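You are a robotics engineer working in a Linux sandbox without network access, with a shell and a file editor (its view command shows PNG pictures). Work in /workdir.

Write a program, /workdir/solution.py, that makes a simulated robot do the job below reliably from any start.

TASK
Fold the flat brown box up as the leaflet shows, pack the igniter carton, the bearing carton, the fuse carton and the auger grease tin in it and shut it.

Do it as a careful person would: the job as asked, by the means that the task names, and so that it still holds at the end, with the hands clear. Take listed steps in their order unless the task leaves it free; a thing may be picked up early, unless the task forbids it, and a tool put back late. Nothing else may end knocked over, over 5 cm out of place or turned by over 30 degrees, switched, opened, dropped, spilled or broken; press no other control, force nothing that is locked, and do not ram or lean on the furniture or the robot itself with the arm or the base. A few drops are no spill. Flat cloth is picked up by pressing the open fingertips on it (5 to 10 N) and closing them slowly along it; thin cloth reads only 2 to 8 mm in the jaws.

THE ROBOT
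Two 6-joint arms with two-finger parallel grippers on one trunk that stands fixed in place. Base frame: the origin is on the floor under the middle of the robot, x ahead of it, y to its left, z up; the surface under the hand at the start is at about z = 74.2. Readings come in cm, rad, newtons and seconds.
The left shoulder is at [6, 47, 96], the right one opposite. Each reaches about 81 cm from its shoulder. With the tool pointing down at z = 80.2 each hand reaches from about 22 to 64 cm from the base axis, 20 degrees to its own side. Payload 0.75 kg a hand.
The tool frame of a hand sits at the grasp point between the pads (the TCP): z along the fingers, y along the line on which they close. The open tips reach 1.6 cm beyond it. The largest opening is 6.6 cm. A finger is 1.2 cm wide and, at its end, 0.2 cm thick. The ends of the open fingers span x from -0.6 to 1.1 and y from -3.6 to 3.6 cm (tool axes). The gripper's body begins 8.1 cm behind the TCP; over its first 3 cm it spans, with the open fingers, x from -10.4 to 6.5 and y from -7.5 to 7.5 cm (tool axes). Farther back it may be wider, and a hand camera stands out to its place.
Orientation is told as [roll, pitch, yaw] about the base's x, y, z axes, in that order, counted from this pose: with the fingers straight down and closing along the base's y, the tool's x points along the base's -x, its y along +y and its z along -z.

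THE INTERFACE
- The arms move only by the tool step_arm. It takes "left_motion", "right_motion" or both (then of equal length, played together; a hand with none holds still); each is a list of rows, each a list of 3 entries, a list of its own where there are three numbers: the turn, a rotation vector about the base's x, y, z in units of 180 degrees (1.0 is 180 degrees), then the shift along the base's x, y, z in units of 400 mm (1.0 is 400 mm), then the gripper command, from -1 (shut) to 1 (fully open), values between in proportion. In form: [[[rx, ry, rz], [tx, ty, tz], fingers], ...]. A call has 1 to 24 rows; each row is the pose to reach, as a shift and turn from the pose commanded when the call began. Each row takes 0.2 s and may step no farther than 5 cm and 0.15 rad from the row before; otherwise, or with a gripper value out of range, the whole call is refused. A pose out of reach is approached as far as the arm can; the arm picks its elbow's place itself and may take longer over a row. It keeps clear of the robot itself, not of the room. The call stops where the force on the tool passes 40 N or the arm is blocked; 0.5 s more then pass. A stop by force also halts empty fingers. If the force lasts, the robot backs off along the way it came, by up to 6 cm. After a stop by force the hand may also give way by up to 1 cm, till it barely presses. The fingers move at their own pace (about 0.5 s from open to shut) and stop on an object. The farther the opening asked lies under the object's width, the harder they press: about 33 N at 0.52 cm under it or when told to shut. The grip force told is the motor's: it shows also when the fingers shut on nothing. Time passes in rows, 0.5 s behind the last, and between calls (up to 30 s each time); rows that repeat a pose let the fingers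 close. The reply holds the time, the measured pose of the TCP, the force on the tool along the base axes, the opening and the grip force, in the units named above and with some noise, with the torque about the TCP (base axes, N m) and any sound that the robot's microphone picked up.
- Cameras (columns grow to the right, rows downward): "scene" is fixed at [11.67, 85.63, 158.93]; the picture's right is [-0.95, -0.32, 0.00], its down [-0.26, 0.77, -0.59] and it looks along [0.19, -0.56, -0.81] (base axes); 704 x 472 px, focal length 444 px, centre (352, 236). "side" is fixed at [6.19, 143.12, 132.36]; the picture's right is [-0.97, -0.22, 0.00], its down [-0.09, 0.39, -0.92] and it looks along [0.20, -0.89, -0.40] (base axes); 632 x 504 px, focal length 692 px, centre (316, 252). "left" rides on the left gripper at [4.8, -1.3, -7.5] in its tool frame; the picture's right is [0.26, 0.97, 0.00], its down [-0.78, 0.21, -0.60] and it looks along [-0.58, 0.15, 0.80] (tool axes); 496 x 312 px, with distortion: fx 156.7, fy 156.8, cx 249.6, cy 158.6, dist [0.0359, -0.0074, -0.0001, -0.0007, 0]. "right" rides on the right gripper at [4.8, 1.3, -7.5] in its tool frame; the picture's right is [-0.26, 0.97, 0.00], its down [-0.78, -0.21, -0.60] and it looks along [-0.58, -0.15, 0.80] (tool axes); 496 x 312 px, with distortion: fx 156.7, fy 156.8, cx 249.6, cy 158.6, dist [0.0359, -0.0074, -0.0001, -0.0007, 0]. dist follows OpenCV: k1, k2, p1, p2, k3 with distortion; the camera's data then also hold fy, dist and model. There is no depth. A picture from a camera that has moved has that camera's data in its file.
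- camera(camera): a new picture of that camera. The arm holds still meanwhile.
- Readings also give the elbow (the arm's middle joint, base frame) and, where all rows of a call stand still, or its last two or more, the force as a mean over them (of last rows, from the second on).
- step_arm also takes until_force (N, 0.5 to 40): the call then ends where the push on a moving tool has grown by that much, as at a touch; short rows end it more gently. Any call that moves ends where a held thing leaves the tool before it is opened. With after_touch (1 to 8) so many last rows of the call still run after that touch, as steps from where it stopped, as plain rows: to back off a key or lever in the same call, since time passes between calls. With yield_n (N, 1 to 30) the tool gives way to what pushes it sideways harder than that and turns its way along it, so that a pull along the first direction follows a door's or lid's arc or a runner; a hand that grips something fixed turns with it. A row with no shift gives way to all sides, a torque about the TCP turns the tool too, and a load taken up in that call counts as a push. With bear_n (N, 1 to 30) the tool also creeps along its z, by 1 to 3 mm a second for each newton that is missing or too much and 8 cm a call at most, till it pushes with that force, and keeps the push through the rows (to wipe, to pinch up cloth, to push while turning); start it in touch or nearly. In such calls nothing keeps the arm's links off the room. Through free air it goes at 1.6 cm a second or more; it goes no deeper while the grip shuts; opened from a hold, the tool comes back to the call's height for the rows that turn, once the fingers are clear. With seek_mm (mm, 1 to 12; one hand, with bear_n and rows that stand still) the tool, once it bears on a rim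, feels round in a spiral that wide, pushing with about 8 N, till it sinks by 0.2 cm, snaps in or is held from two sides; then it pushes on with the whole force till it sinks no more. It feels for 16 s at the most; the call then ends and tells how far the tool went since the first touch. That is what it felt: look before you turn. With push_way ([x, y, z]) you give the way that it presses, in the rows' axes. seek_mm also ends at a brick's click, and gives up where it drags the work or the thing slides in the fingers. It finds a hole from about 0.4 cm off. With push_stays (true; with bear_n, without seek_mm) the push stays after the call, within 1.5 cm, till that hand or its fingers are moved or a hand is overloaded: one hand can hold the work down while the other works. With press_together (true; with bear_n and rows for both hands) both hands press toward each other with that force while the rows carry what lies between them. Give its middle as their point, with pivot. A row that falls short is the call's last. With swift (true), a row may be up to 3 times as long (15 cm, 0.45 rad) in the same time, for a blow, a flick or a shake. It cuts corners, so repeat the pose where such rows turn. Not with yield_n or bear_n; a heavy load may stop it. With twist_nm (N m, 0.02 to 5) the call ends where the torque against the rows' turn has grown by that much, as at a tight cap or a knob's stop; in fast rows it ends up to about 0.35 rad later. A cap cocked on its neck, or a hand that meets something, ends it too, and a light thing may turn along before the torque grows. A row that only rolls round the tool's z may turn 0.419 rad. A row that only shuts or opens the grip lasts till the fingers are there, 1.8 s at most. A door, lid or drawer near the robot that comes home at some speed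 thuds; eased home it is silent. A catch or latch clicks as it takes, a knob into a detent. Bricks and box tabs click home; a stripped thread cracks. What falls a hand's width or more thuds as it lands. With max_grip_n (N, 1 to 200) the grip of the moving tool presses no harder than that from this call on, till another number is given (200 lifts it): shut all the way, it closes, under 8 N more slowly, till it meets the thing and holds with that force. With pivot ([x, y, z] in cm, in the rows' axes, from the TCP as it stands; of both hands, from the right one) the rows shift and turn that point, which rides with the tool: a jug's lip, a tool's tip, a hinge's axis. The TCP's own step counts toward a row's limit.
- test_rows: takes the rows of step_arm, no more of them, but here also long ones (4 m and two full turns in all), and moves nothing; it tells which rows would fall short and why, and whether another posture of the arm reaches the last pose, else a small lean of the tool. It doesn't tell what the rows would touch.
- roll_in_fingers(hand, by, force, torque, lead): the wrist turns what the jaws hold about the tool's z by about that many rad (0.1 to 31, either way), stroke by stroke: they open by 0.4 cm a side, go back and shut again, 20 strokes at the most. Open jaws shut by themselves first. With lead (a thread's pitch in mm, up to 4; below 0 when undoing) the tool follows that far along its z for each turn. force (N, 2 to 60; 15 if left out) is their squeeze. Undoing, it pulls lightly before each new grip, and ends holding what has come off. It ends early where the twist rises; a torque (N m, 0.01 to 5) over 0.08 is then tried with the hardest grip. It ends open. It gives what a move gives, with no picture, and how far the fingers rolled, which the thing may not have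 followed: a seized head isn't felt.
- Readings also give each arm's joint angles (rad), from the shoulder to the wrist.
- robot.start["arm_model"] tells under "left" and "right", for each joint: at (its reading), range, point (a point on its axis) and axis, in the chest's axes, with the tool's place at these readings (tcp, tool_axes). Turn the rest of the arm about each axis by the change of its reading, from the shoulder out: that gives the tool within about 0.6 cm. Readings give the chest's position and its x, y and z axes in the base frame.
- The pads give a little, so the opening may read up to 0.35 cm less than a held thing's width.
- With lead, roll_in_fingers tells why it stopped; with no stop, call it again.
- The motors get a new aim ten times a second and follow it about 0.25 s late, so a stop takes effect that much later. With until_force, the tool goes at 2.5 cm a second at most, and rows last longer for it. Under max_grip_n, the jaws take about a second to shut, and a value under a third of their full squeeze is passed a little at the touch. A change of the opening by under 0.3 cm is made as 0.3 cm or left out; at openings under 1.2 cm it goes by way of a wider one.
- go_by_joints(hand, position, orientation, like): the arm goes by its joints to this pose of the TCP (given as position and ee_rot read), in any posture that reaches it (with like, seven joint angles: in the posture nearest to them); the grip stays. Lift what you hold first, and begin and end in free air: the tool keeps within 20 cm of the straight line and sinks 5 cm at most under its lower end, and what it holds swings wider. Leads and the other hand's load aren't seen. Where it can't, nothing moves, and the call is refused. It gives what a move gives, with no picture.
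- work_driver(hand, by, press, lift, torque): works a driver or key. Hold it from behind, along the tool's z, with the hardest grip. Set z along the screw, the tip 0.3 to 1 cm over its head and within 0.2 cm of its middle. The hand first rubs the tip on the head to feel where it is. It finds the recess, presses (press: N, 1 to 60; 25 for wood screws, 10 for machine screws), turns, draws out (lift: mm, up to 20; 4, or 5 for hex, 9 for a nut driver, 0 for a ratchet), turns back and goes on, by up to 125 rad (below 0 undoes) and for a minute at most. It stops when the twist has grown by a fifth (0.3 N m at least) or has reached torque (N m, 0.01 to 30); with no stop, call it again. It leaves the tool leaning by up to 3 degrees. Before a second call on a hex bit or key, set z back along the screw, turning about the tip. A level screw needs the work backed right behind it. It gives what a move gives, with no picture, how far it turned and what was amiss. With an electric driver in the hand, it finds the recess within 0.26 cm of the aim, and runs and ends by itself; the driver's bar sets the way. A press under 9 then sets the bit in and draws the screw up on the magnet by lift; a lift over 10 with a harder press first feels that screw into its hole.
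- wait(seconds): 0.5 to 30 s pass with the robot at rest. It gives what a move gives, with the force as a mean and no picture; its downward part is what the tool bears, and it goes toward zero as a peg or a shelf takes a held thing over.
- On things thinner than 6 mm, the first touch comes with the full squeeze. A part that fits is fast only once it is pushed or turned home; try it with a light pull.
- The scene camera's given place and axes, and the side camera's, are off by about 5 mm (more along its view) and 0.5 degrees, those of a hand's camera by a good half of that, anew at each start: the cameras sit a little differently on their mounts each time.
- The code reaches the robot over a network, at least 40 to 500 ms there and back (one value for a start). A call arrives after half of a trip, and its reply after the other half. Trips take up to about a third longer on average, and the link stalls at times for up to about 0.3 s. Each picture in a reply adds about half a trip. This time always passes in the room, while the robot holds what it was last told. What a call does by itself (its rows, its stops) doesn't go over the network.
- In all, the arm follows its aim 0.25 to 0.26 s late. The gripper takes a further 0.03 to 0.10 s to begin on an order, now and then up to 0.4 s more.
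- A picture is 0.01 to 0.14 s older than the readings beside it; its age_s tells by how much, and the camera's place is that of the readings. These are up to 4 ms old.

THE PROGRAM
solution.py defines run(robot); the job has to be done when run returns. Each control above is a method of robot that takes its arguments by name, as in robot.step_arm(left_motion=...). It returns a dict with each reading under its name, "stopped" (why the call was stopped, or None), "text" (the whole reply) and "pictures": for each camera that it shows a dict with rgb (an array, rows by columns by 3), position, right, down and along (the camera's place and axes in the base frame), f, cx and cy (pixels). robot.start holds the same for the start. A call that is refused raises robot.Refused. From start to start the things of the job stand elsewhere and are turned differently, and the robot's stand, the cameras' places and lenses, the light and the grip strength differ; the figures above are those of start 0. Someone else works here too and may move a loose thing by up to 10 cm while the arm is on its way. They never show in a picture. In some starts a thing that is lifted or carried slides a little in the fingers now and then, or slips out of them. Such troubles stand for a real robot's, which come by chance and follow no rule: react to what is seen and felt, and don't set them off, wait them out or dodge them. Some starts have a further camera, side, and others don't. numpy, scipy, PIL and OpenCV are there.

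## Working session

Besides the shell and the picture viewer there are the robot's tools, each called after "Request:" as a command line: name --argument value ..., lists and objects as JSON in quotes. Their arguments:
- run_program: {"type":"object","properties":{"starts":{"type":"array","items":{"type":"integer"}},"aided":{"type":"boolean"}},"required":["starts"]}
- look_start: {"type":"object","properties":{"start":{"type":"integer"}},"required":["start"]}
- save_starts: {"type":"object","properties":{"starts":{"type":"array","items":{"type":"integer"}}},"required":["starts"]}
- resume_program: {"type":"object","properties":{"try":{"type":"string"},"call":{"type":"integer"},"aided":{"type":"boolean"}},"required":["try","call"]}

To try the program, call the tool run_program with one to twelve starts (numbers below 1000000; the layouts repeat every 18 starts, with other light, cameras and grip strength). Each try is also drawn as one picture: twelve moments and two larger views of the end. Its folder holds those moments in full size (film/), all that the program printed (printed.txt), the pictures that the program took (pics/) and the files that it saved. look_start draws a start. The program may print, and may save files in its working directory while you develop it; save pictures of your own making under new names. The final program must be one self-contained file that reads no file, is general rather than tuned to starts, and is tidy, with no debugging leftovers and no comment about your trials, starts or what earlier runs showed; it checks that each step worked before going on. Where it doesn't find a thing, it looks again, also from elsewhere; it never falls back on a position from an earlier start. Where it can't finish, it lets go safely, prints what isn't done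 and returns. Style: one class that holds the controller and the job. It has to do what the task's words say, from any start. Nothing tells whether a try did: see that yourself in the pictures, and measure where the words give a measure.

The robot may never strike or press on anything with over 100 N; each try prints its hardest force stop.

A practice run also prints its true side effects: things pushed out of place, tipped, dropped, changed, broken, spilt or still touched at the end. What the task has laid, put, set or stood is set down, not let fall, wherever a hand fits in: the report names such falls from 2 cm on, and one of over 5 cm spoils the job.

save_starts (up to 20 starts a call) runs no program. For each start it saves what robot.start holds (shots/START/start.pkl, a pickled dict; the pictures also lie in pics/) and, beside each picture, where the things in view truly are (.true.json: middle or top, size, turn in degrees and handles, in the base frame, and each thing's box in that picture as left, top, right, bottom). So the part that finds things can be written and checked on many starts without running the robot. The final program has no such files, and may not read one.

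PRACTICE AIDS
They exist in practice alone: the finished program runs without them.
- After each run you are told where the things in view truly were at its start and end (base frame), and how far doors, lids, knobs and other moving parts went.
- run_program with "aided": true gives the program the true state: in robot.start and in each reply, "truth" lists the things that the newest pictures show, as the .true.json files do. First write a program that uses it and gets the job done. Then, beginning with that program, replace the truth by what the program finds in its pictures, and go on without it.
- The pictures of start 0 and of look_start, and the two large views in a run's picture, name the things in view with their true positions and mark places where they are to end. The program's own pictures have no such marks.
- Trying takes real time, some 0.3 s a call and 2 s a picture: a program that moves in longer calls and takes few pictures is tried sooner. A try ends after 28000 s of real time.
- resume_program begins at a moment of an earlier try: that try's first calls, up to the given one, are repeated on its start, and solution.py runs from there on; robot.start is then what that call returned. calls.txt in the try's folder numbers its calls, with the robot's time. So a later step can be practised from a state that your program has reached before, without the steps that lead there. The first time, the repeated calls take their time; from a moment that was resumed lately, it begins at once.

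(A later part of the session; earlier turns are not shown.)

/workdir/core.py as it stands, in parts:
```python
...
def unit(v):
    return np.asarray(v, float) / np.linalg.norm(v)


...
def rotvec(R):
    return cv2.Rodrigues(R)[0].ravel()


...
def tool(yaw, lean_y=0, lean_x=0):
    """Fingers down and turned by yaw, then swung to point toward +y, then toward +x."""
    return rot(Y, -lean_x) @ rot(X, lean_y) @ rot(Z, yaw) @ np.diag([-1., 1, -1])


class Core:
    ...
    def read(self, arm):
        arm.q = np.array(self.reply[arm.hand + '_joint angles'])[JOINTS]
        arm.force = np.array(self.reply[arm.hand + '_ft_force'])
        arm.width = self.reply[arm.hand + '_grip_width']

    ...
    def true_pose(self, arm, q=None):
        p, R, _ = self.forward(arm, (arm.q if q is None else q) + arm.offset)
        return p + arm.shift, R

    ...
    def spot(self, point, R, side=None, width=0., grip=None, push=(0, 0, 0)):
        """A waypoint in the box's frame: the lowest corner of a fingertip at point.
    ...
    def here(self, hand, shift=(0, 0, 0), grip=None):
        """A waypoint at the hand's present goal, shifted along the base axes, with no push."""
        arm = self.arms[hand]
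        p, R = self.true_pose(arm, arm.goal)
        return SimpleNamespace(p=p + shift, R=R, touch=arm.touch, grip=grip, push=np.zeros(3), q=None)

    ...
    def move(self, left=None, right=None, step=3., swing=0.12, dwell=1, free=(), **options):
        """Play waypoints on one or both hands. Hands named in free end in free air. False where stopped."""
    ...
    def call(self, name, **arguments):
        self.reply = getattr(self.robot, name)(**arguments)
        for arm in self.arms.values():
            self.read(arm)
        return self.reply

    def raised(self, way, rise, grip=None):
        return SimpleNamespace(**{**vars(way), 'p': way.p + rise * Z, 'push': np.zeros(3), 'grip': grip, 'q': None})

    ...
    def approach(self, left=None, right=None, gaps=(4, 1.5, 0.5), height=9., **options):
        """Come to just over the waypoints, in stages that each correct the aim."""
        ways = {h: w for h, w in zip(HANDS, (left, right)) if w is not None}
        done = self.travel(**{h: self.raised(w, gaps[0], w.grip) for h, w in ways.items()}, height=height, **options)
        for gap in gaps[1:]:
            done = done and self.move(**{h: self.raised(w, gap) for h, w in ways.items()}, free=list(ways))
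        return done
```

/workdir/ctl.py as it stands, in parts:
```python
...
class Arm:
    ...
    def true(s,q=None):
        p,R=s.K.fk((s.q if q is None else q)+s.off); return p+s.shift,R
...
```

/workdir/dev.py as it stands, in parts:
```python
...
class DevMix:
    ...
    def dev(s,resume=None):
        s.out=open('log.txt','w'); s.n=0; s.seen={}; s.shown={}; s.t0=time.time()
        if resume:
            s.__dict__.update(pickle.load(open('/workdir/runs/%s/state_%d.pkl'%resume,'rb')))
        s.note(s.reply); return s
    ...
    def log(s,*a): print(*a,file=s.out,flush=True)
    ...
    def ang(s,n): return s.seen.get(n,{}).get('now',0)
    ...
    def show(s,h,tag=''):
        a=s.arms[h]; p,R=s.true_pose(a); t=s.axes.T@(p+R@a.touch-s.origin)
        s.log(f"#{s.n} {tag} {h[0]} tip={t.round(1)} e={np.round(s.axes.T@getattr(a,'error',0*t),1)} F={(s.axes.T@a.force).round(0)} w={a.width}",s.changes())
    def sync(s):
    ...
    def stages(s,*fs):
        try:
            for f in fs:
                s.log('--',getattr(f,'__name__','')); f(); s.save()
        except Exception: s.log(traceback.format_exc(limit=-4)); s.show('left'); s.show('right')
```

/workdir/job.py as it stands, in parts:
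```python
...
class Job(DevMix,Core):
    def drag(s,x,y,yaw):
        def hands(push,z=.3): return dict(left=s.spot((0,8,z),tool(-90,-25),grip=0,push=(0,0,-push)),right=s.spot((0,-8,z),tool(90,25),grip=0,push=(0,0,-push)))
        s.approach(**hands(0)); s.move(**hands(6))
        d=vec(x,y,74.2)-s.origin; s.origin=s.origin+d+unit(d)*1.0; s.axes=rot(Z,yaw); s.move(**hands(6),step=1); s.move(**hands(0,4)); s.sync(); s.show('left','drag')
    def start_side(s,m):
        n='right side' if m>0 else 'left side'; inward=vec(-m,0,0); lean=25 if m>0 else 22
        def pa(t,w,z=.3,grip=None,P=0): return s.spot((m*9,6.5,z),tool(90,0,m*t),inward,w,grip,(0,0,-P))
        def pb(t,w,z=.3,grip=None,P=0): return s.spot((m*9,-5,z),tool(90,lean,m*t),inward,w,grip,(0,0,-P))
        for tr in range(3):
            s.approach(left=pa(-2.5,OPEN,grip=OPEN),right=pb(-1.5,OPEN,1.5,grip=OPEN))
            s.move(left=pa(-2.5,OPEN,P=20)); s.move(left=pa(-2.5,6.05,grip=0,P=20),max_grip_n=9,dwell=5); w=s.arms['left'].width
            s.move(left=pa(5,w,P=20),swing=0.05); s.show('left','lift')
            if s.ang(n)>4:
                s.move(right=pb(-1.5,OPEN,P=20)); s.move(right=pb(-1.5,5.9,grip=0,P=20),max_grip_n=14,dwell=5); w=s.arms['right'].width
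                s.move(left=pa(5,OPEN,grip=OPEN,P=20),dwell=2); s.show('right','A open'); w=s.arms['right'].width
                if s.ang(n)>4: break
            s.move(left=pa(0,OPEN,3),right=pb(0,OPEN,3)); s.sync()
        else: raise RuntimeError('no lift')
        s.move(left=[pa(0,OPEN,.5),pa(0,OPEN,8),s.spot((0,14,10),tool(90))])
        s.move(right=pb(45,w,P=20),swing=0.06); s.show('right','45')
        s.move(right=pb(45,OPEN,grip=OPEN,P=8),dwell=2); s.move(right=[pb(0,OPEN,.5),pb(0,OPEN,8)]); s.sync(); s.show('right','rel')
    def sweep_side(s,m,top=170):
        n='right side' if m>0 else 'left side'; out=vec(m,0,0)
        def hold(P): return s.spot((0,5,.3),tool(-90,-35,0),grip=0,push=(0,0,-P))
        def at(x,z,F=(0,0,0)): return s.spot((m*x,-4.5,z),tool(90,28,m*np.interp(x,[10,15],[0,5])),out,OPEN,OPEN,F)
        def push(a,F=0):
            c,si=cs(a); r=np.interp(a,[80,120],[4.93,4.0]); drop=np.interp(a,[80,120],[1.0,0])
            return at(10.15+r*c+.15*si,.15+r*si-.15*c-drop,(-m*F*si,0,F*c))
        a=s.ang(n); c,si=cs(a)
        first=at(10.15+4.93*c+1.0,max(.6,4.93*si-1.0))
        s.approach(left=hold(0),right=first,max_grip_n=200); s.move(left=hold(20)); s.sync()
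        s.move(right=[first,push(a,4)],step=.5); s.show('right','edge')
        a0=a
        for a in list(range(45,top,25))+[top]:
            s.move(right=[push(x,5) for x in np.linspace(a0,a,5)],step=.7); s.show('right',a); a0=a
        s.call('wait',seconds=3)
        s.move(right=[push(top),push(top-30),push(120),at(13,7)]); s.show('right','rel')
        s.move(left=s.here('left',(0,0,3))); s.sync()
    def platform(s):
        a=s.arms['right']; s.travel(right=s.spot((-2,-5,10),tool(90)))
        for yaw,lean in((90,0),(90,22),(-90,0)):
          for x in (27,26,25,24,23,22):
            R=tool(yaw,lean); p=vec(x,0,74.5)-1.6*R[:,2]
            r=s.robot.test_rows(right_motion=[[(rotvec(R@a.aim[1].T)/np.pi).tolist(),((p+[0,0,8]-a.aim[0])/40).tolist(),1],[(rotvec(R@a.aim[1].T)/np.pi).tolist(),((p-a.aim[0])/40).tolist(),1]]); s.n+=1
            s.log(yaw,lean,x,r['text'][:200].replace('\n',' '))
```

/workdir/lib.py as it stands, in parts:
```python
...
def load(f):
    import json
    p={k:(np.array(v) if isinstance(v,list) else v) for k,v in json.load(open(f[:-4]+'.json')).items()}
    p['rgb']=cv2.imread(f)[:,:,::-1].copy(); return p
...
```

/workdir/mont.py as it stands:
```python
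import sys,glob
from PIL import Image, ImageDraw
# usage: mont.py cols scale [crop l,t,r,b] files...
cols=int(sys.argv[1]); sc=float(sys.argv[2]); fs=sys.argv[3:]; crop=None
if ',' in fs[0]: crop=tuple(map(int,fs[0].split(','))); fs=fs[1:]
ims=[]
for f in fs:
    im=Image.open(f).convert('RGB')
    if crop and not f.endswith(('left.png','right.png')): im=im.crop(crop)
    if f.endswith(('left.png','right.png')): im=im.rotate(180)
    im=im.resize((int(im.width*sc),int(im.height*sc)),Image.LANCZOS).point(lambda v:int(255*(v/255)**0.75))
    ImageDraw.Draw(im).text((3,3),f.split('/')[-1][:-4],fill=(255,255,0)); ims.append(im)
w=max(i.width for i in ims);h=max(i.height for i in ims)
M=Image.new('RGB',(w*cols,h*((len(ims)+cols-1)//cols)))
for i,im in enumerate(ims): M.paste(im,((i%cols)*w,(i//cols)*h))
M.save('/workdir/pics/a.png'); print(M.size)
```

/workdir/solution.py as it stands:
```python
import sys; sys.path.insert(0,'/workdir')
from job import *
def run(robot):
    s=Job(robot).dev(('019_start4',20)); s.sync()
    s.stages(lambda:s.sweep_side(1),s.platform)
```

```bash
cd /workdir && cat $(ls -d runs/* | tail -1)/log.txt
```

```text
-- <lambda>
#26 edge r tip=[14.8 -4.   2.1] e=[0.  0.5 1.1] F=[ 7.  5. -3.] w=6.59 RS=23 box=33.2,7.6,74.3/4/0
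#27 45 r tip=[13.3 -3.8  3.5] e=[-0.5  0.6  0.9] F=[ 3.  4. -2.] w=6.59 
#28 70 r tip=[11.2 -3.9  4.2] e=[-0.7  0.5  0.4] F=[ 6.  6. -2.] w=6.59 
#29 95 r tip=[ 9.1 -4.1  4.1] e=[-0.8  0.4  0.1] F=[ 6.  6. -2.] w=6.59 
#30 120 r tip=[ 7.3 -4.2  3.3] e=[-0.9  0.3 -0.3] F=[ 6.  5. -2.] w=6.59 
#31 145 r tip=[ 6.3 -4.4  2.1] e=[-0.6  0.1 -0.4] F=[ 4.  4. -2.] w=6.59 
#32 170 r tip=[ 5.9 -4.7  0.4] e=[-0.3 -0.2 -0.5] F=[2. 1. 1.] w=6.59 
#34 rel r tip=[13.  -4.4  7.4] e=[-0.   0.1  0.3] F=[-5. -4. -0.] w=6.59 
== saved 35  clock 80.9 real 31
-- platform
90 0 27 every row is in reach
90 0 26 every row is in reach
90 0 25 right hand would fall short: row 2 (row 2: the arm would meet the robot's body; short by 0.4 cm and 0.0 rad; no clear posture reaches the last pose from here; it does with the tool turned by [-0.192, 
90 0 24 right hand would fall short: row 2 (row 2: the arm would meet the robot's body; short by 0.5 cm and 0.0 rad; no clear posture reaches the last pose from here; it does with the tool turned by [-0.192, 
90 0 23 right hand would fall short: row 2 (row 2: the arm would meet the robot's body; short by 5.2 cm and 0.0 rad; no clear posture reaches the last pose from here; it does with the tool turned by [-0.192, 
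90 0 22 right hand would fall short: row 2 (row 2: the arm would meet the robot's body; short by 7.4 cm and 0.0 rad; no clear posture reaches the last pose from here; it does with the tool turned by [0.0, 0.5
90 22 27 every row is in reach
90 22 26 every row is in reach
90 22 25 right hand would fall short: row 2 (row 2: the arm would meet the robot's body; short by 1.5 cm and 0.0 rad; no clear posture reaches the last pose from here; it does with the tool turned by [-0.192, 
90 22 24 right hand would fall short: row 2 (row 2: the arm would meet the robot's body; short by 1.8 cm and 0.0 rad; no clear posture reaches the last pose from here; it does with the tool turned by [-0.192, 
90 22 23 right hand would fall short: row 2 (row 2: the arm would meet the robot's body; short by 6.1 cm and 0.0 rad; no clear posture reaches the last pose from here; it does with the tool turned by [-0.192, 
90 22 22 right hand would fall short: row 2 (row 2: the arm would meet the robot's body; short by 7.9 cm and 0.0 rad; no clear posture reaches the last pose from here; it does with the tool turned by [0.0, 0.4
-90 0 27 right hand would fall short: row 1, 2 (row 1: joint 6 at its end (1 is at the shoulder); short by 1.4 cm and 0.524 rad; another posture of the arm reaches the last pose)
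-90 0 26 right hand would fall short: row 1, 2 (row 1: joint 6 at its end (1 is at the shoulder); short by 1.3 cm and 0.506 rad; another posture of the arm reaches the last pose)
-90 0 25 right hand would fall short: row 1, 2 (row 1: joint 6 at its end (1 is at the shoulder); short by 1.5 cm and 0.489 rad; no clear posture reaches the last pose from here; it does with the tool turned b
-90 0 24 right hand would fall short: row 1, 2 (row 1: joint 6 at its end (1 is at the shoulder); short by 1.4 cm and 0.471 rad; no clear posture reaches the last pose from here; it does with the tool turned b
-90 0 23 right hand would fall short: row 1, 2 (row 1: joint 6 at its end (1 is at the shoulder); short by 1.4 cm and 0.454 rad; no clear posture reaches the last pose from here; it does with the tool turned b
-90 0 22 right hand would fall short: row 1, 2 (row 1: joint 6 at its end (1 is at the shoulder); short by 1.6 cm and 0.454 rad; no clear posture reaches the last pose from here; it does with the tool turned b
== saved 54  clock 83.5 real 37
```

```bash
cd /workdir && python3 - <<'E'
s=open('job.py').read()
a=s.index('    def sweep_side'); b=s.index('    def platform')
s=s[:a]+'''    def sweep_side(s,m,top=170):
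        n='right side' if m>0 else 'left side'; out=vec(m,0,0)
        def hold(P): return s.spot((0,5,.3),tool(-90,-35,0),grip=0,push=(0,0,-P))
        def at(x,z,F=(0,0,0)): return s.spot((m*x,-4.5,z),tool(90,28,m*np.interp(x,[10,15],[0,4])),out,OPEN,OPEN,F)
        def push(a,F=0):
            c,si=cs(a); r=np.interp(a,[80,120],[4.93,4.0]); drop=np.interp(a,[80,120],[1.6,0])
            return at(10.15+r*c+.15*si,max(0,.15+r*si-.15*c-drop),(-m*F*(si if a>90 else 1),0,F*min(c,0)))
        a=s.ang(n); c,si=cs(a)
        first=at(10.15+4.93*c+1.2,max(0,4.93*si-1.8))
        s.approach(left=hold(0),right=first,max_grip_n=200); s.move(left=hold(20),right=first); s.sync()
        s.move(right=[first,push(a,6)],step=.5); s.show('right','edge')
        a0=a
        for a in list(range(45,top,25))+[top]:
            s.move(right=[push(x,6) for x in np.linspace(a0,a,5)],step=.7); s.show('right',a); a0=a
        s.call('wait',seconds=3)
        s.move(right=[push(top),push(top-30),push(120),at(13,7)]); s.show('right','rel')
        s.move(left=s.here('left',(0,0,3))); s.sync()
'''+s[b:]
open('job.py','w').write(s)
E
sed -i 's/,s.platform)/)/' solution.py;  python3 dry.py | cut -c1-250 | head -20
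```

```text
-- <lambda>
== ok, clock 29 {'left': 'j2<30 j3>111 j5>25 |j4|<82 |j6|<141', 'right': 'j2<61 j3>41 j5>38 |j4|<34 |j6|<65'} 
```

Request:
resume_program --try "019_start4" --call 20 --aided true

```text
start 4: the program ran to its end; ended at 81 s after 15 calls; force stops 0; side effects: none; picture: runs/022_start4/film.png
truly, at the start (base frame, cm): flat brown box middle [36.3, 9.4, 74.3], turned 3.0 degrees; igniter carton middle [39.6, -16.9, 75.3], turned -72.0 degrees; flat brown box inside top [36.3, 9.5, 74.5], turned 3.0 degrees; bearing carton middle [51.0, -24.7, 75.2], turned 140.0 degrees; fuse carton middle [36.7, -28.7, 75.2], turned -78.0 degrees; auger grease tin middle [53.1, -12.3, 75.3], turned -42.0 degrees; flat brown box front wall middle [37.0, -2.2, 74.3], turned to -0.0 degrees (shut 90.0, open 0.0); flat brown box left side middle [23.7, 8.6, 74.3], turned to 0.0 degrees (shut 90.0, open 0.0); flat brown box wall top middle [37.2, -5.0, 74.3], turned to -0.0 degrees (shut 90.0, open 0.0); flat brown box left front ear middle [24.5, -3.1, 74.3], turned to -0.0 degrees (shut 90.0, open 0.0); flat brown box back wall middle [35.7, 21.0, 74.3], turned to -0.0 degrees (shut 90.0, open 0.0); flat brown box right side middle [48.9, 10.1, 74.3], turned to 0.0 degrees (shut 90.0, open 0.0); flat brown box inner wall middle [37.4, -7.8, 74.3], turned to 0.0 degrees (shut 90.0, open 0.0); flat brown box right front ear middle [49.6, -1.6, 74.3], turned to -0.0 degrees (shut 90.0, open 0.0); flat brown box left back ear middle [23.1, 20.2, 74.3], turned to 0.0 degrees (shut 90.0, open 0.0); flat brown box right back ear middle [48.2, 21.7, 74.3], turned to 0.0 degrees (shut 90.0, open 0.0)
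truly, at the end (base frame, cm): flat brown box middle [32.8, 7.9, 74.4], turned 3.0 degrees; igniter carton middle [38.9, -17.7, 75.3], turned -62.0 degrees; flat brown box inside top [32.8, 8.0, 74.5], turned 3.0 degrees; bearing carton middle [51.0, -24.7, 75.2], turned 140.0 degrees; fuse carton middle [36.7, -28.7, 75.2], turned -78.0 degrees; auger grease tin middle [53.1, -12.3, 75.3], turned -42.0 degrees; flat brown box back wall middle [32.1, 19.5, 74.4], turned to 0.0 degrees (shut 90.0, open 0.0); flat brown box right side middle [43.2, 8.5, 76.8], turned to 83.0 degrees (shut 90.0, open 0.0); flat brown box right front ear middle [44.3, -3.2, 76.7], turned to -6.1 degrees (shut 90.0, open 0.0); flat brown box right back ear middle [42.8, 20.1, 76.7], turned to -6.1 degrees (shut 90.0, open 0.0); flat brown box left side middle [20.2, 7.1, 74.4], turned to 0.0 degrees (shut 90.0, open 0.0); flat brown box left back ear middle [19.5, 18.6, 74.4], turned to 0.0 degrees (shut 90.0, open 0.0); flat brown box front wall middle [33.5, -3.7, 74.4], turned to 0.1 degrees (shut 90.0, open 0.0); flat brown box wall top middle [33.7, -6.5, 74.4], turned to 0.0 degrees (shut 90.0, open 0.0); flat brown box lid middle [31.4, 30.5, 74.4], turned to -0.0 degrees (shut 90.0, open 0.0); flat brown box inner wall middle [33.8, -9.3, 74.4], turned to -0.0 degrees (shut 90.0, open 0.0)
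truly, parts that move: flat brown box front wall turns from 90 (shut) to 0 (open) degrees: -0 at the start, -0 to 0.1 on the way, 0.1 at the end; flat brown box left side turns from 90 (shut) to 0 (open) degrees: 0 at the start, 0 to 0 on the way, 0 at the end; flat brown box wall top turns from 90 (shut) to 0 (open) degrees: -0 at the start, -0 to -0 on the way, 0 at the end; flat brown box left front ear turns from 90 (shut) to 0 (open) degrees: -0 at the start, -0 to -0 on the way, -0 at the end; flat brown box back wall turns from 90 (shut) to 0 (open) degrees: -0 at the start, -0 to -0 on the way, 0 at the end; flat brown box right side turns from 90 (shut) to 0 (open) degrees: 0 at the start, 0 to 143.2 on the way, 83 at the end; flat brown box inner wall turns from 90 (shut) to 0 (open) degrees: 0 at the start, 0 to 0 on the way, -0 at the end; flat brown box right front ear turns from 90 (shut) to 0 (open) degrees: -0 at the start, -19.1 to -0 on the way, -6.1 at the end
```

```bash
cd /workdir && cat $(ls -d runs/* | tail -1)/log.txt
```

```text
-- <lambda>
#26 edge r tip=[14.3 -4.2  1. ] e=[-0.4  0.3  0.7] F=[11.  6. -2.] w=6.59 RS=30 box=33.2,7.7,74.3/4/0
#27 45 r tip=[13.3 -4.3  2.2] e=[-0.4  0.2  0.3] F=[10.  7. -4.] w=6.59 RS=48
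#28 70 r tip=[11.4 -4.4  3.4] e=[-0.6  0.1  0.2] F=[10.  7. -3.] w=6.59 RS=73
#29 95 r tip=[ 9.5 -4.4  3.6] e=[-0.4  0.1 -0.1] F=[ 9.  5. -4.] w=6.59 RS=97
#30 120 r tip=[ 8.1 -4.5  3.6] e=[-0.1  0.  -0.1] F=[ 8.  4. -2.] w=6.59 RS=117 box=33.1,7.6,74.3/3/0
#31 145 r tip=[ 7.  -4.6  3. ] e=[ 0.1 -0.1  0.4] F=[6. 3. 2.] w=6.59 RS=134
#32 170 r tip=[ 7.1 -4.4  2.3] e=[0.8 0.1 1.3] F=[ 4. -1. 13.] w=6.59 RBE=-10 RFE=-10 RS=140
#34 rel r tip=[13.3 -4.6  7.4] e=[ 0.3 -0.   0.3] F=[-5. -6.  1.] w=6.59 RBE=-6 RFE=-6 RS=83
== saved 35  clock 80.8 real 33
```

```bash
cd /workdir && python3 - <<'E'
import json,glob,numpy as np
for n in range(18):
    T={}
    for p in sorted(glob.glob(f'shots/{n}/pics/*.true.json')):
        j=json.load(open(p)); j=j if isinstance(j,list) else j.get('things',j)
        for t in j: T[t['name']]=t
    b=T['flat brown box']; L=[t for k,t in T.items() if 'leaf' in k]
    o=' '.join(f"{k[:3]}({t['centre'][0]:.0f},{t['centre'][1]:.0f})" for k,t in sorted(T.items()) if 'carton' in k or 'tin' in k)
    print(n,b['centre'][:2],b['yaw'],'| leaf',L and (L[0].get('centre',L[0].get('top'))[:2],L[0]['yaw']),'|',o,'|',[k for k in T if 'box' not in k and 'carton' not in k and 'tin' not in k and 'leaf' not in k])
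print(L)
E
```

```text
0 [31.2, 32.9] -3.0 | leaf ([66.6, 29.3], -101.0) | aug(48,-9) bea(34,-17) fus(46,7) ign(25,-4) | []
1 [43.3, 11.5] 9.0 | leaf [] | aug(37,-41) bea(60,-23) fus(44,-19) ign(40,-28) | []
2 [34.2, 27.7] 4.0 | leaf [] | aug(44,3) bea(25,-11) fus(26,1) ign(38,-15) | []
3 [33.9, 24.9] -19.0 | leaf ([62.9, 17.9], -101.0) | aug(44,-5) bea(23,-6) fus(35,-20) ign(34,-7) | []
4 [36.3, 9.4] 3.0 | leaf [] | aug(53,-12) bea(51,-25) fus(37,-29) ign(40,-17) | []
5 [47.6, 28.1] 20.0 | leaf [] | aug(51,-2) bea(52,-13) fus(28,-7) ign(39,-0) | []
6 [38.7, 18.2] -11.0 | leaf [] | aug(45,-8) bea(54,-9) fus(47,-17) ign(29,-9) | []
7 [30.8, 24.1] 9.0 | leaf ([62.1, 31.1], -88.0) | aug(39,-10) bea(33,-21) fus(42,-2) ign(31,-3) | []
8 [28.5, 28.2] 4.0 | leaf ([64.6, 27.3], -103.0) | aug(44,0) bea(24,-10) fus(40,-20) ign(30,-0) | []
9 [28.5, 15.0] 23.0 | leaf ([60.7, 19.2], -87.0) | aug(25,-14) bea(22,-26) fus(44,-10) ign(35,-37) | []
10 [38.1, 10.4] 0.0 | leaf [] | aug(57,-8) bea(33,-36) fus(45,-30) ign(33,-21) | []
11 [34.3, 12.0] 9.0 | leaf [] | aug(33,-19) bea(47,-24) fus(57,-8) ign(41,-11) | []
12 [40.1, 10.2] 23.0 | leaf [] | aug(49,-39) bea(53,-25) fus(48,-16) ign(37,-23) | []
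13 [44.7, 22.0] -12.0 | leaf [] | aug(48,-3) bea(38,-12) fus(40,-22) ign(28,-8) | []
14 [33.8, 18.7] -8.0 | leaf ([60.8, 16.9], -92.0) | aug(42,-9) bea(47,-19) fus(32,-29) ign(28,-12) | []
15 [30.1, 15.9] -20.0 | leaf [] | aug(26,-9) bea(48,-15) fus(33,-21) ign(30,-30) | []
16 [31.7, 14.8] -1.0 | leaf [] | aug(34,-31) bea(44,-25) fus(50,-15) ign(33,-19) | []
17 [38.7, 25.0] 11.0 | leaf [] | aug(53,-13) bea(25,-22) fus(36,-13) ign(45,-4) | []
[]
```

Request:
save_starts --starts '[22,27,32]'

```text
shots/22: start.pkl, pics/000_scene.true.json, pics/000_right.true.json, pics/000_left.true.json, pics/000_side.true.json
shots/27: start.pkl, pics/000_scene.true.json, pics/000_right.true.json, pics/000_left.true.json, pics/000_side.true.json
shots/32: start.pkl, pics/000_scene.true.json, pics/000_right.true.json, pics/000_left.true.json, pics/000_side.true.json
```

```bash
cd /workdir && python3 - <<'E'
import json,glob,numpy as np,pickle
for n in (4,22,9,27,14,32):
    T={}
    for p in sorted(glob.glob(f'shots/{n}/pics/*.true.json')):
        j=json.load(open(p)); j=j if isinstance(j,list) else j.get('things',j)
        for t in j: T[t['name']]=t
    b=T['flat brown box']; L=[t for k,t in T.items() if 'leaf' in k]
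    o=' '.join(f"{k[:3]}({t['centre'][0]:.1f},{t['centre'][1]:.1f})" for k,t in sorted(T.items()) if 'carton' in k or 'tin' in k)
    r=pickle.load(open(f'shots/{n}/start.pkl','rb'))
    print(n,b['centre'],b['yaw'],'| leaf',L and (L[0]['centre'],L[0]['yaw'],L[0]['size']),'|',o,list(r['pictures']),r['pictures']['scene']['position'],r['left_position'])
E
python3 mont.py 2 1 shots/9/pics/000_scene.png shots/27/pics/000_scene.png shots/14/pics/000_scene.png shots/32/pics/000_scene.png
```

```text
4 [36.3, 9.4, 74.3] 3.0 | leaf [] | aug(53.1,-12.3) bea(51.0,-24.7) fus(36.7,-28.7) ign(39.6,-16.9) ['scene', 'right', 'left', 'side'] [ -1.99 -84.63 222.35] [34.74, 6.84, 103.14]
22 [36.3, 9.4, 74.3] 3.0 | leaf [] | aug(53.1,-12.4) bea(51.0,-24.7) fus(36.7,-28.7) ign(39.6,-16.9) ['scene', 'right', 'left', 'side'] [ 33.95 -66.11 144.13] [28.19, 6.77, 105.61]
9 [28.5, 15.0, 74.3] 23.0 | leaf ([60.7, 19.2, 87.5], -87.0, [42.0, 19.3, 26.5]) | aug(25.2,-14.2) bea(21.9,-25.7) fus(43.8,-10.2) ign(35.4,-37.2) ['scene', 'right', 'left', 'side'] [-15.04  95.26 179.74] [34.26, 8.9, 99.53]
27 [28.5, 15.0, 74.3] 23.0 | leaf ([60.7, 19.2, 87.5], -87.0, [42.0, 19.3, 26.5]) | aug(25.2,-14.2) bea(21.9,-25.7) fus(43.8,-10.2) ign(35.4,-37.2) ['scene', 'right', 'left', 'side'] [ 69.51  42.13 168.59] [28.01, 7.55, 106.54]
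14 [33.8, 18.7, 74.3] -8.0 | leaf ([60.8, 16.9, 87.5], -92.0, [42.0, 19.3, 26.5]) | aug(42.3,-9.3) bea(46.9,-18.8) fus(31.9,-29.4) ign(28.4,-12.2) ['scene', 'right', 'left', 'side'] [ 11.88  75.16 155.32] [38.11, 17.3, 98.16]
32 [33.8, 18.7, 74.3] -8.0 | leaf ([60.8, 16.9, 87.5], -92.0, [42.0, 19.3, 26.5]) | aug(42.3,-9.3) bea(46.9,-18.8) fus(31.9,-29.4) ign(28.4,-12.2) ['scene', 'right', 'left', 'side'] [  4.38  82.32 144.11] [28.01, 7.7, 106.1]
(1408, 944)
```

View /workdir/pics/a.png

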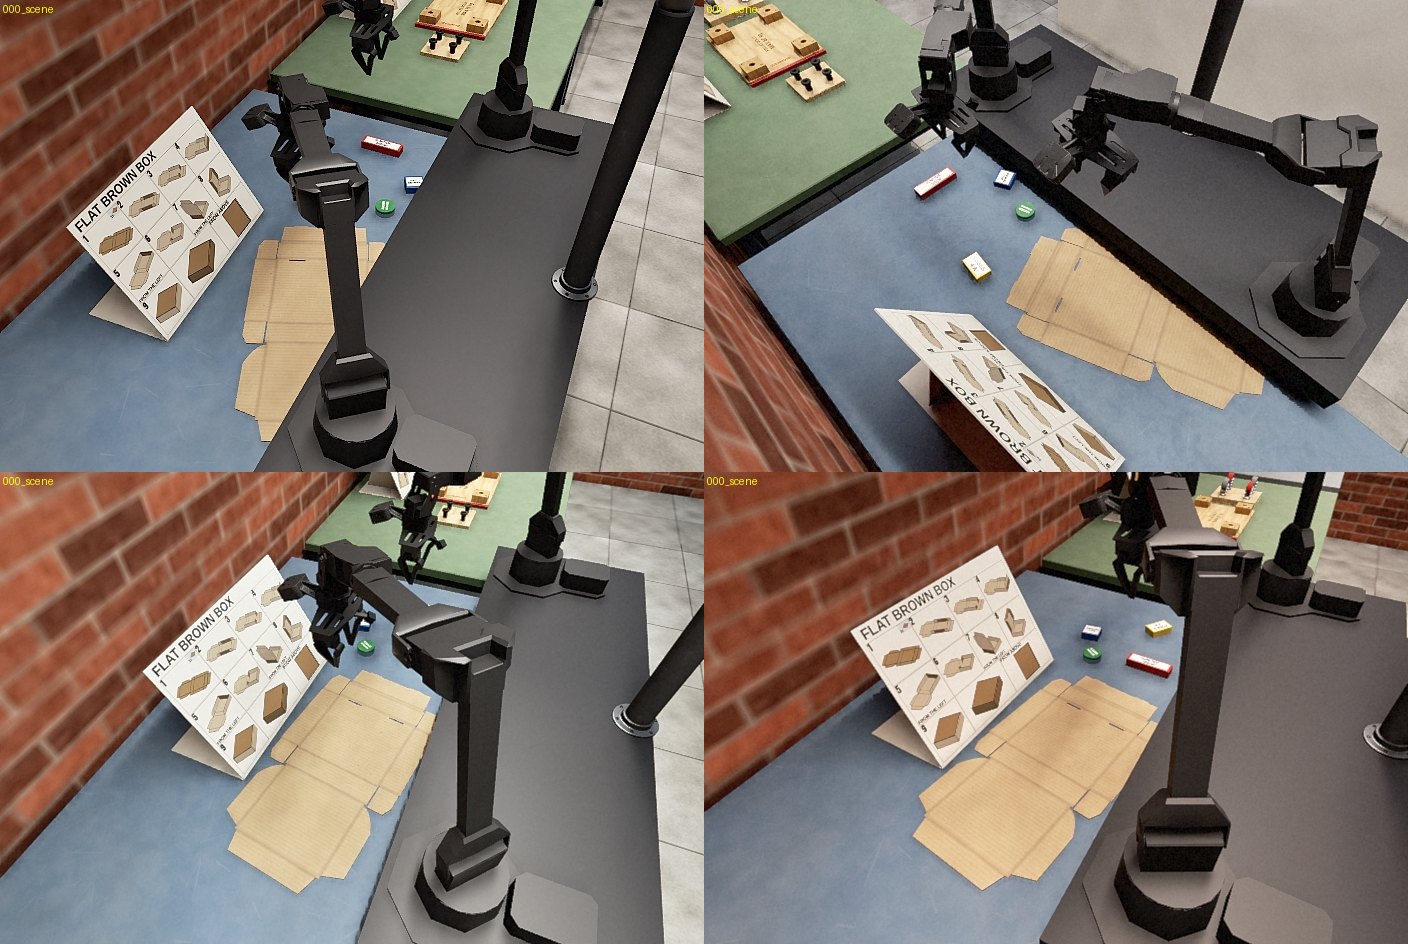

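```bash
cd /workdir && cat > solution.py <<'E'
import sys; sys.path.insert(0,'/workdir')
from job import *
def run(robot):
    s=Job(robot).dev(('022_start4',35)); s.sync()
    s.stages(lambda:s.drag(39.5,9,8),lambda:s.start_side(-1),lambda:s.sweep_side(-1,160),lambda:s.drag(35,9,0))
E
sed -i 's/s.spot((m\*9,6.5,z)/s.spot((m*9,5.5,z)/; s/s.spot((m\*9,-5,z)/s.spot((m*9,-6,z)/' job.py; python3 dry.py | cut -c1-250 | head -20
```

```text
-- <lambda>
== ok, clock 9 {'left': 'j2<32 j3>110 j5>23 |j4|<62 |j6|<97', 'right': 'j2<53 j3>57 j5>32 |j4|<34 |j6|<69'} 
-- <lambda>
Traceback (most recent call last):
  File "/workdir/solution.py", line 5, in <lambda>
    s.stages(lambda:s.drag(39.5,9,8),lambda:s.start_side(-1),lambda:s.sweep_side(-1,160),lambda:s.drag(35,9,0))
                                            ~~~~~~~~~~~~^^^^
  File "/workdir/job.py", line 22, in start_side
    s.move(right=pb(45,w,P=20),swing=0.06); s.show('right','45')
    ~~~~~~^^^^^^^^^^^^^^^^^^^^^^^^^^^^^^^^
  File "/workdir/core.py", line 196, in move
    plan = self.plan(ways, step, swing)
  File "/workdir/core.py", line 181, in plan
    raise RuntimeError(f'the {h} hand cannot reach {end.p.round(1)} {np.degrees(self.last_q).round()}')
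RuntimeError: the right hand cannot reach [33.6  2.1 75.7] [ 46.  69.  41.  46.  87. -54.]
```

```bash
cd /workdir && sed -i 's/lean=25 if m>0 else 22/lean=25 if m>0 else 28/; s/pb(45,/pb(42,/g' job.py; python3 dry.py | cut -c1-250 | head -20
```

```text
-- <lambda>
== ok, clock 9 {'left': 'j2<32 j3>110 j5>23 |j4|<62 |j6|<97', 'right': 'j2<53 j3>57 j5>32 |j4|<34 |j6|<69'} 
-- <lambda>
Traceback (most recent call last):
  File "/workdir/solution.py", line 5, in <lambda>
    s.stages(lambda:s.drag(39.5,9,8),lambda:s.start_side(-1),lambda:s.sweep_side(-1,160),lambda:s.drag(35,9,0))
                                            ~~~~~~~~~~~~^^^^
  File "/workdir/job.py", line 22, in start_side
    s.move(right=pb(42,w,P=20),swing=0.06); s.show('right','45')
    ~~~~~~^^^^^^^^^^^^^^^^^^^^^^^^^^^^^^^^
  File "/workdir/core.py", line 196, in move
    plan = self.plan(ways, step, swing)
  File "/workdir/core.py", line 181, in plan
    raise RuntimeError(f'the {h} hand cannot reach {end.p.round(1)} {np.degrees(self.last_q).round()}')
RuntimeError: the right hand cannot reach [33.6  1.9 75.8] [ 44.  69.  44.  52.  85. -57.]
```

```bash
cd /workdir && sed -i 's/drag(39.5,9,8)/drag(39.5,5,8)/; s/drag(35,9,0)/drag(35,7,0)/' solution.py; python3 dry.py | cut -c1-250 | head -20
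```

```text
-- <lambda>
== ok, clock 9 {'left': 'j2<35 j3>103 j5>23 |j4|<62 |j6|<97', 'right': 'j2<49 j3>57 j5>32 |j4|<34 |j6|<76'} 
-- <lambda>
== ok, clock 37 {'left': 'j2<38 j3>92 j5>35 |j4|<28 |j6|<166', 'right': 'j2<60 j3>61 j5>25 |j4|<52 |j6|<85'} 
-- <lambda>
== ok, clock 65 {'left': 'j2<37 j3>95 j5>26 |j4|<63 |j6|<143', 'right': 'j2<44 j3>80 j5>31 |j4|<48 |j6|<80'} 
-- <lambda>
== ok, clock 73 {'left': 'j2<35 j3>102 j5>26 |j4|<50 |j6|<89', 'right': 'j2<47 j3>75 j5>31 |j4|<37 |j6|<76'} 
```

Request:
resume_program --try "022_start4" --call 35 --aided true

```text
start 4: the program ran to its end; ended at 105 s after 11 calls; force stops 0; side effects: spares box is still touched; picture: runs/024_start4/film.png
truly, at the start (base frame, cm): flat brown box middle [36.3, 9.4, 74.3], turned 3.0 degrees; igniter carton middle [39.6, -16.9, 75.3], turned -72.0 degrees; flat brown box inside top [36.3, 9.5, 74.5], turned 3.0 degrees; bearing carton middle [51.0, -24.7, 75.2], turned 140.0 degrees; fuse carton middle [36.7, -28.7, 75.2], turned -78.0 degrees; auger grease tin middle [53.1, -12.3, 75.3], turned -42.0 degrees; flat brown box front wall middle [37.0, -2.2, 74.3], turned to -0.0 degrees (shut 90.0, open 0.0); flat brown box left side middle [23.7, 8.6, 74.3], turned to 0.0 degrees (shut 90.0, open 0.0); flat brown box wall top middle [37.2, -5.0, 74.3], turned to -0.0 degrees (shut 90.0, open 0.0); flat brown box left front ear middle [24.5, -3.1, 74.3], turned to -0.0 degrees (shut 90.0, open 0.0); flat brown box back wall middle [35.7, 21.0, 74.3], turned to -0.0 degrees (shut 90.0, open 0.0); flat brown box right side middle [48.9, 10.1, 74.3], turned to 0.0 degrees (shut 90.0, open 0.0); flat brown box inner wall middle [37.4, -7.8, 74.3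], turned to 0.0 degrees (shut 90.0, open 0.0); flat brown box right front ear middle [49.6, -1.6, 74.3], turned to -0.0 degrees (shut 90.0, open 0.0); flat brown box left back ear middle [23.1, 20.2, 74.3], turned to 0.0 degrees (shut 90.0, open 0.0); flat brown box right back ear middle [48.2, 21.7, 74.3], turned to 0.0 degrees (shut 90.0, open 0.0)
truly, at the end (base frame, cm): flat brown box middle [38.5, 4.9, 74.3], turned 4.0 degrees; igniter carton middle [39.7, -20.2, 75.3], turned -67.0 degrees; flat brown box inside top [38.5, 5.1, 74.5], turned 4.0 degrees; bearing carton middle [51.0, -24.7, 75.2], turned 140.0 degrees; fuse carton middle [36.7, -28.7, 75.2], turned -78.0 degrees; auger grease tin middle [53.1, -12.3, 75.3], turned -42.0 degrees; flat brown box left side middle [25.9, 4.1, 74.4], turned to 0.0 degrees (shut 90.0, open 0.0); flat brown box left back ear middle [25.2, 15.6, 74.4], turned to 0.0 degrees (shut 90.0, open 0.0); flat brown box left front ear middle [26.7, -7.7, 74.4], turned to 0.0 degrees (shut 90.0, open 0.0); flat brown box front wall middle [39.3, -6.7, 74.4], turned to 0.1 degrees (shut 90.0, open 0.0); flat brown box back wall middle [37.7, 16.5, 74.3], turned to 0.0 degrees (shut 90.0, open 0.0); flat brown box wall top middle [39.5, -9.5, 74.4], turned to 0.1 degrees (shut 90.0, open 0.0); flat brown box inner wall middle [39.6, -12.2, 74.4], turned to 0.0 degrees (shut 90.0, open 0.0); flat brown box left lid wing middle [25.4, 27.1, 74.4], turned to 0.0 degrees (shut 90.0, open 0.0); flat brown box lid middle [37.0, 27.6, 74.4], turned to -0.0 degrees (shut 90.0, open 0.0); flat brown box right side middle [48.9, 5.6, 76.8], turned to 82.8 degrees (shut 90.0, open 0.0)
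truly, parts that move: flat brown box front wall turns from 90 (shut) to 0 (open) degrees: -0 at the start, -0 to 0.1 on the way, 0.1 at the end; flat brown box left side turns from 90 (shut) to 0 (open) degrees: 0 at the start, 0 to 0 on the way, 0 at the end; flat brown box wall top turns from 90 (shut) to 0 (open) degrees: -0 at the start, -0 to 0.1 on the way, 0.1 at the end; flat brown box left front ear turns from 90 (shut) to 0 (open) degrees: -0 at the start, -0 to -0 on the way, 0 at the end; flat brown box back wall turns from 90 (shut) to 0 (open) degrees: -0 at the start, -0 to -0 on the way, 0 at the end; flat brown box right side turns from 90 (shut) to 0 (open) degrees: 0 at the start, 0 to 143.2 on the way, 82.8 at the end; flat brown box inner wall turns from 90 (shut) to 0 (open) degrees: 0 at the start, 0 to 0 on the way, 0 at the end; flat brown box right front ear turns from 90 (shut) to 0 (open) degrees: -0 at the start, -19.1 to -0 on the way, -6.1 at the end
```

```bash
cd /workdir && cat $(ls -d runs/* | tail -1)/log.txt
```

```text
-- <lambda>
#41 drag l tip=[1.3 7.7 3.6] e=[-0.   0.1 -0.4] F=[-0. -0. -3.] w=0.0 RBE=-6 RFE=-6 RS=83 box=38.5,4.9,74.4/4/0
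== saved 41  clock 92.0 real 10
-- <lambda>
   >> 46 left hand out of reach, approached as far as the arm can: row 1 (row 1: the arm would meet the robot's body; short by 1.5 cm and 0.035 rad)
Traceback (most recent call last):
  File "solution.py", line 5, in <lambda>
    s.stages(lambda:s.drag(39.5,5,8),lambda:s.start_side(-1),lambda:s.sweep_side(-1,160),lambda:s.drag(35,7,0))
                                            ~~~~~~~~~~~~^^^^
  File "/workdir/job.py", line 13, in start_side
    s.move(left=pa(-2.5,OPEN,P=20)); s.move(left=pa(-2.5,6.05,grip=0,P=20),max_grip_n=9,dwell=5); w=s.arms['left'].width
    ~~~~~~^^^^^^^^^^^^^^^^^^^^^^^^^
  File "/workdir/core.py", line 212, in move
    self.call('step_arm', **motions, **options)
    ~~~~~~~~~^^^^^^^^^^^^^^^^^^^^^^^^^^^^^^^^^^
  File "/workdir/dev.py", line 21, in call
    if s.strict and (r['stopped'] or 'out of reach' in r['text']): raise RuntimeError('stopped')
                                                                   ^^^^^^^^^^^^^^^^^^^^^^^^^^^^^
RuntimeError: stopped

#46  l tip=[-9.   5.6  0.4] e=[-0.   0.1 -0.2] F=[-2.  3. 12.] w=6.58 
#46  r tip=[-8.9 -6.   1.9] e=[ 0.1 -0.  -0.1] F=[-1. -0.  1.] w=6.59 
```

```bash
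cd /workdir && python3 - <<'E'
s=open('job.py').read()
a=s.index('    def drag'); b=s.index('    def start_side')
s=s[:a]+'''    def tip(s,h):
        p,R=s.true_pose(s.arms[h]); return p+R@s.arms[h].touch
    def drag(s,x,y,yaw,v=(8,-8)):
        def hands(push,z=.3): return dict(left=s.spot((0,v[0],z),tool(-90,-25),grip=0,push=(0,0,-push)),right=s.spot((0,v[1],z),tool(90,25),grip=0,push=(0,0,-push)))
        s.approach(**hands(0),gaps=(3,.7)); s.move(**hands(7))
        at={h:s.axes.T@(s.tip(h)-s.origin) for h in HANDS}
        s.origin=vec(x,y,74.2); s.axes=rot(Z,yaw); ways=hands(7)
        for h,w in ways.items(): w.p+=(s.origin+s.axes@at[h]-w.p-w.R@w.touch)*[1,1,0]
        for k in range(3):
            s.move(**ways,step=1.5); e={h:(s.origin+s.axes@at[h]-s.tip(h))*[1,1,0] for h in HANDS}; s.log('  err',e['left'],e['right'])
            if max(map(np.linalg.norm,e.values()))<.25: break
            for h,w in ways.items(): w.p+=e[h]
        for h,w in ways.items(): w.p+=(s.tip(h)-w.p-w.R@w.touch)*[1,1,0]
        s.move(**{h:[s.raised(w,0),s.raised(w,4)] for h,w in ways.items()}); s.sync(); s.show('left','drag')
'''+s[b:]
open('job.py','w').write(s)
E
sed -i 's/drag(39.5,5,8)/drag(40.5,5,8)/' solution.py; python3 dry.py | cut -c1-250 | grep -v err | head -20
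```

```text
-- <lambda>
== ok, clock 8 {'left': 'j2<35 j3>103 j5>23 |j4|<62 |j6|<97', 'right': 'j2<49 j3>57 j5>32 |j4|<34 |j6|<76'} 
-- <lambda>
== ok, clock 36 {'left': 'j2<37 j3>93 j5>35 |j4|<29 |j6|<166', 'right': 'j2<61 j3>59 j5>25 |j4|<52 |j6|<84'} 
-- <lambda>
== ok, clock 64 {'left': 'j2<37 j3>96 j5>26 |j4|<64 |j6|<142', 'right': 'j2<45 j3>79 j5>32 |j4|<48 |j6|<79'} 
-- <lambda>
== ok, clock 71 {'left': 'j2<35 j3>102 j5>27 |j4|<51 |j6|<87', 'right': 'j2<47 j3>74 j5>32 |j4|<37 |j6|<76'} 
```

Request:
resume_program --try "022_start4" --call 35 --aided true

```text
start 4: the program ran to its end; ended at 105 s after 11 calls; force stops 0; side effects: spares box is still touched; picture: runs/025_start4/film.png
truly, at the start (base frame, cm): flat brown box middle [36.3, 9.4, 74.3], turned 3.0 degrees; igniter carton middle [39.6, -16.9, 75.3], turned -72.0 degrees; flat brown box inside top [36.3, 9.5, 74.5], turned 3.0 degrees; bearing carton middle [51.0, -24.7, 75.2], turned 140.0 degrees; fuse carton middle [36.7, -28.7, 75.2], turned -78.0 degrees; auger grease tin middle [53.1, -12.3, 75.3], turned -42.0 degrees; flat brown box front wall middle [37.0, -2.2, 74.3], turned to -0.0 degrees (shut 90.0, open 0.0); flat brown box left side middle [23.7, 8.6, 74.3], turned to 0.0 degrees (shut 90.0, open 0.0); flat brown box wall top middle [37.2, -5.0, 74.3], turned to -0.0 degrees (shut 90.0, open 0.0); flat brown box left front ear middle [24.5, -3.1, 74.3], turned to -0.0 degrees (shut 90.0, open 0.0); flat brown box back wall middle [35.7, 21.0, 74.3], turned to -0.0 degrees (shut 90.0, open 0.0); flat brown box right side middle [48.9, 10.1, 74.3], turned to 0.0 degrees (shut 90.0, open 0.0); flat brown box inner wall middle [37.4, -7.8, 74.3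], turned to 0.0 degrees (shut 90.0, open 0.0); flat brown box right front ear middle [49.6, -1.6, 74.3], turned to -0.0 degrees (shut 90.0, open 0.0); flat brown box left back ear middle [23.1, 20.2, 74.3], turned to 0.0 degrees (shut 90.0, open 0.0); flat brown box right back ear middle [48.2, 21.7, 74.3], turned to 0.0 degrees (shut 90.0, open 0.0)
truly, at the end (base frame, cm): flat brown box middle [38.7, 5.1, 74.3], turned 4.0 degrees; igniter carton middle [39.6, -20.1, 75.3], turned -66.0 degrees; flat brown box inside top [38.7, 5.2, 74.5], turned 4.0 degrees; bearing carton middle [51.0, -24.7, 75.2], turned 140.0 degrees; fuse carton middle [36.7, -28.7, 75.2], turned -78.0 degrees; auger grease tin middle [53.1, -12.3, 75.3], turned -42.0 degrees; flat brown box left side middle [26.1, 4.3, 74.4], turned to 0.1 degrees (shut 90.0, open 0.0); flat brown box left back ear middle [25.4, 15.8, 74.4], turned to 0.1 degrees (shut 90.0, open 0.0); flat brown box left front ear middle [26.9, -7.4, 74.4], turned to 0.0 degrees (shut 90.0, open 0.0); flat brown box front wall middle [39.5, -6.5, 74.4], turned to 0.0 degrees (shut 90.0, open 0.0); flat brown box back wall middle [38.0, 16.7, 74.3], turned to 0.0 degrees (shut 90.0, open 0.0); flat brown box wall top middle [39.6, -9.3, 74.4], turned to 0.0 degrees (shut 90.0, open 0.0); flat brown box inner wall middle [39.8, -12.1, 74.4], turned to 0.0 degrees (shut 90.0, open 0.0); flat brown box left lid wing middle [25.7, 27.3, 74.4], turned to 0.0 degrees (shut 90.0, open 0.0); flat brown box lid middle [37.3, 27.8, 74.4], turned to -0.0 degrees (shut 90.0, open 0.0); flat brown box right side middle [49.2, 5.7, 76.8], turned to 82.8 degrees (shut 90.0, open 0.0)
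truly, parts that move: flat brown box front wall turns from 90 (shut) to 0 (open) degrees: -0 at the start, -0 to 0.1 on the way, 0 at the end; flat brown box left side turns from 90 (shut) to 0 (open) degrees: 0 at the start, 0 to 0.1 on the way, 0.1 at the end; flat brown box wall top turns from 90 (shut) to 0 (open) degrees: -0 at the start, -0 to -0 on the way, 0 at the end; flat brown box left front ear turns from 90 (shut) to 0 (open) degrees: -0 at the start, -0 to -0 on the way, 0 at the end; flat brown box back wall turns from 90 (shut) to 0 (open) degrees: -0 at the start, -0 to -0 on the way, 0 at the end; flat brown box right side turns from 90 (shut) to 0 (open) degrees: 0 at the start, 0 to 83 on the way, 82.8 at the end; flat brown box inner wall turns from 90 (shut) to 0 (open) degrees: 0 at the start, 0 to 0 on the way, 0 at the end; flat brown box right front ear turns from 90 (shut) to 0 (open) degrees: -0 at the start, -6.1 to -0 on the way, -6.1 at the end
```

```bash
cd /workdir && cat $(ls -d runs/* | tail -1)/log.txt
```

```text
-- <lambda>
  err [ 0.28  0.1  -0.  ] [0.3  0.19 0.  ]
  err [ 0.15  0.14 -0.  ] [-0.04  0.07 -0.  ]
#41 drag l tip=[0.8 7.5 4. ] e=[-0.  -0.1 -0.3] F=[-1.  1. -3.] w=0.0 RBE=-6 RFE=-6 RS=83 box=38.7,5.1,74.4/4/0
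== saved 41  clock 91.7 real 12
-- <lambda>
   >> 46 left hand out of reach, approached as far as the arm can: row 1 (row 1: the arm would meet the robot's body; short by 1.3 cm and 0.017 rad)
Traceback (most recent call last):
  File "solution.py", line 5, in <lambda>
    s.stages(lambda:s.drag(40.5,5,8),lambda:s.start_side(-1),lambda:s.sweep_side(-1,160),lambda:s.drag(35,7,0))
                                            ~~~~~~~~~~~~^^^^
  File "/workdir/job.py", line 23, in start_side
    s.move(left=pa(-2.5,OPEN,P=20)); s.move(left=pa(-2.5,6.05,grip=0,P=20),max_grip_n=9,dwell=5); w=s.arms['left'].width
    ~~~~~~^^^^^^^^^^^^^^^^^^^^^^^^^
  File "/workdir/core.py", line 212, in move
    self.call('step_arm', **motions, **options)
    ~~~~~~~~~^^^^^^^^^^^^^^^^^^^^^^^^^^^^^^^^^^
  File "/workdir/dev.py", line 21, in call
    if s.strict and (r['stopped'] or 'out of reach' in r['text']): raise RuntimeError('stopped')
                                                                   ^^^^^^^^^^^^^^^^^^^^^^^^^^^^^
RuntimeError: stopped

#46  l tip=[-9.   5.6  0.4] e=[ 0.1 -0.2 -0. ] F=[-1. -3. 13.] w=6.57 
#46  r tip=[-8.9 -6.   1.9] e=[ 0.1 -0.  -0.1] F=[ 1. -0.  2.] w=6.59 
```

```bash
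cd /workdir && python3 - <<'E'
s=open('job.py').read()
a=s.index('    def drag'); b=s.index('    def start_side')
s=s[:a]+'''    def drag(s,x,y,yaw,v=(8,-8),tol=.6):
        def hands(push,z=.3): return dict(left=s.spot((0,v[0],z),tool(-90,-25),grip=0,push=(0,0,-push)),right=s.spot((0,v[1],z),tool(90,25),grip=0,push=(0,0,-push)))
        for k in range(3):
            d=vec(x,y,74.2)-s.origin; da=yaw-np.degrees(rotvec(s.axes)[2])
            if np.linalg.norm(d)<tol and abs(da)<tol*4: break
            s.approach(**hands(0),gaps=(3,.7),height=9 if k==0 else 3); s.move(**hands(6))
            s.origin=s.origin+1.15*d+unit(d)*.4; s.axes=rot(Z,1.4*da)@s.axes
            s.move(**hands(6),step=3); s.move(**hands(0,4)); s.sync(); s.show('left','drag')
'''+s[b:]
open('job.py','w').write(s)
E
python3 dry.py | cut -c1-250 | grep -v err | head -20
```

```text
-- <lambda>
== ok, clock 17 {'left': 'j2<36 j3>100 j5>23 |j4|<62 |j6|<97', 'right': 'j2<49 j3>57 j5>32 |j4|<34 |j6|<78'} 
-- <lambda>
== ok, clock 45 {'left': 'j2<38 j3>92 j5>36 |j4|<28 |j6|<165', 'right': 'j2<62 j3>58 j5>26 |j4|<52 |j6|<85'} 
-- <lambda>
== ok, clock 74 {'left': 'j2<38 j3>94 j5>27 |j4|<63 |j6|<143', 'right': 'j2<45 j3>78 j5>32 |j4|<47 |j6|<80'} 
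-- <lambda>
== ok, clock 91 {'left': 'j2<35 j3>101 j5>27 |j4|<50 |j6|<92', 'right': 'j2<48 j3>73 j5>28 |j4|<37 |j6|<76'} 
```

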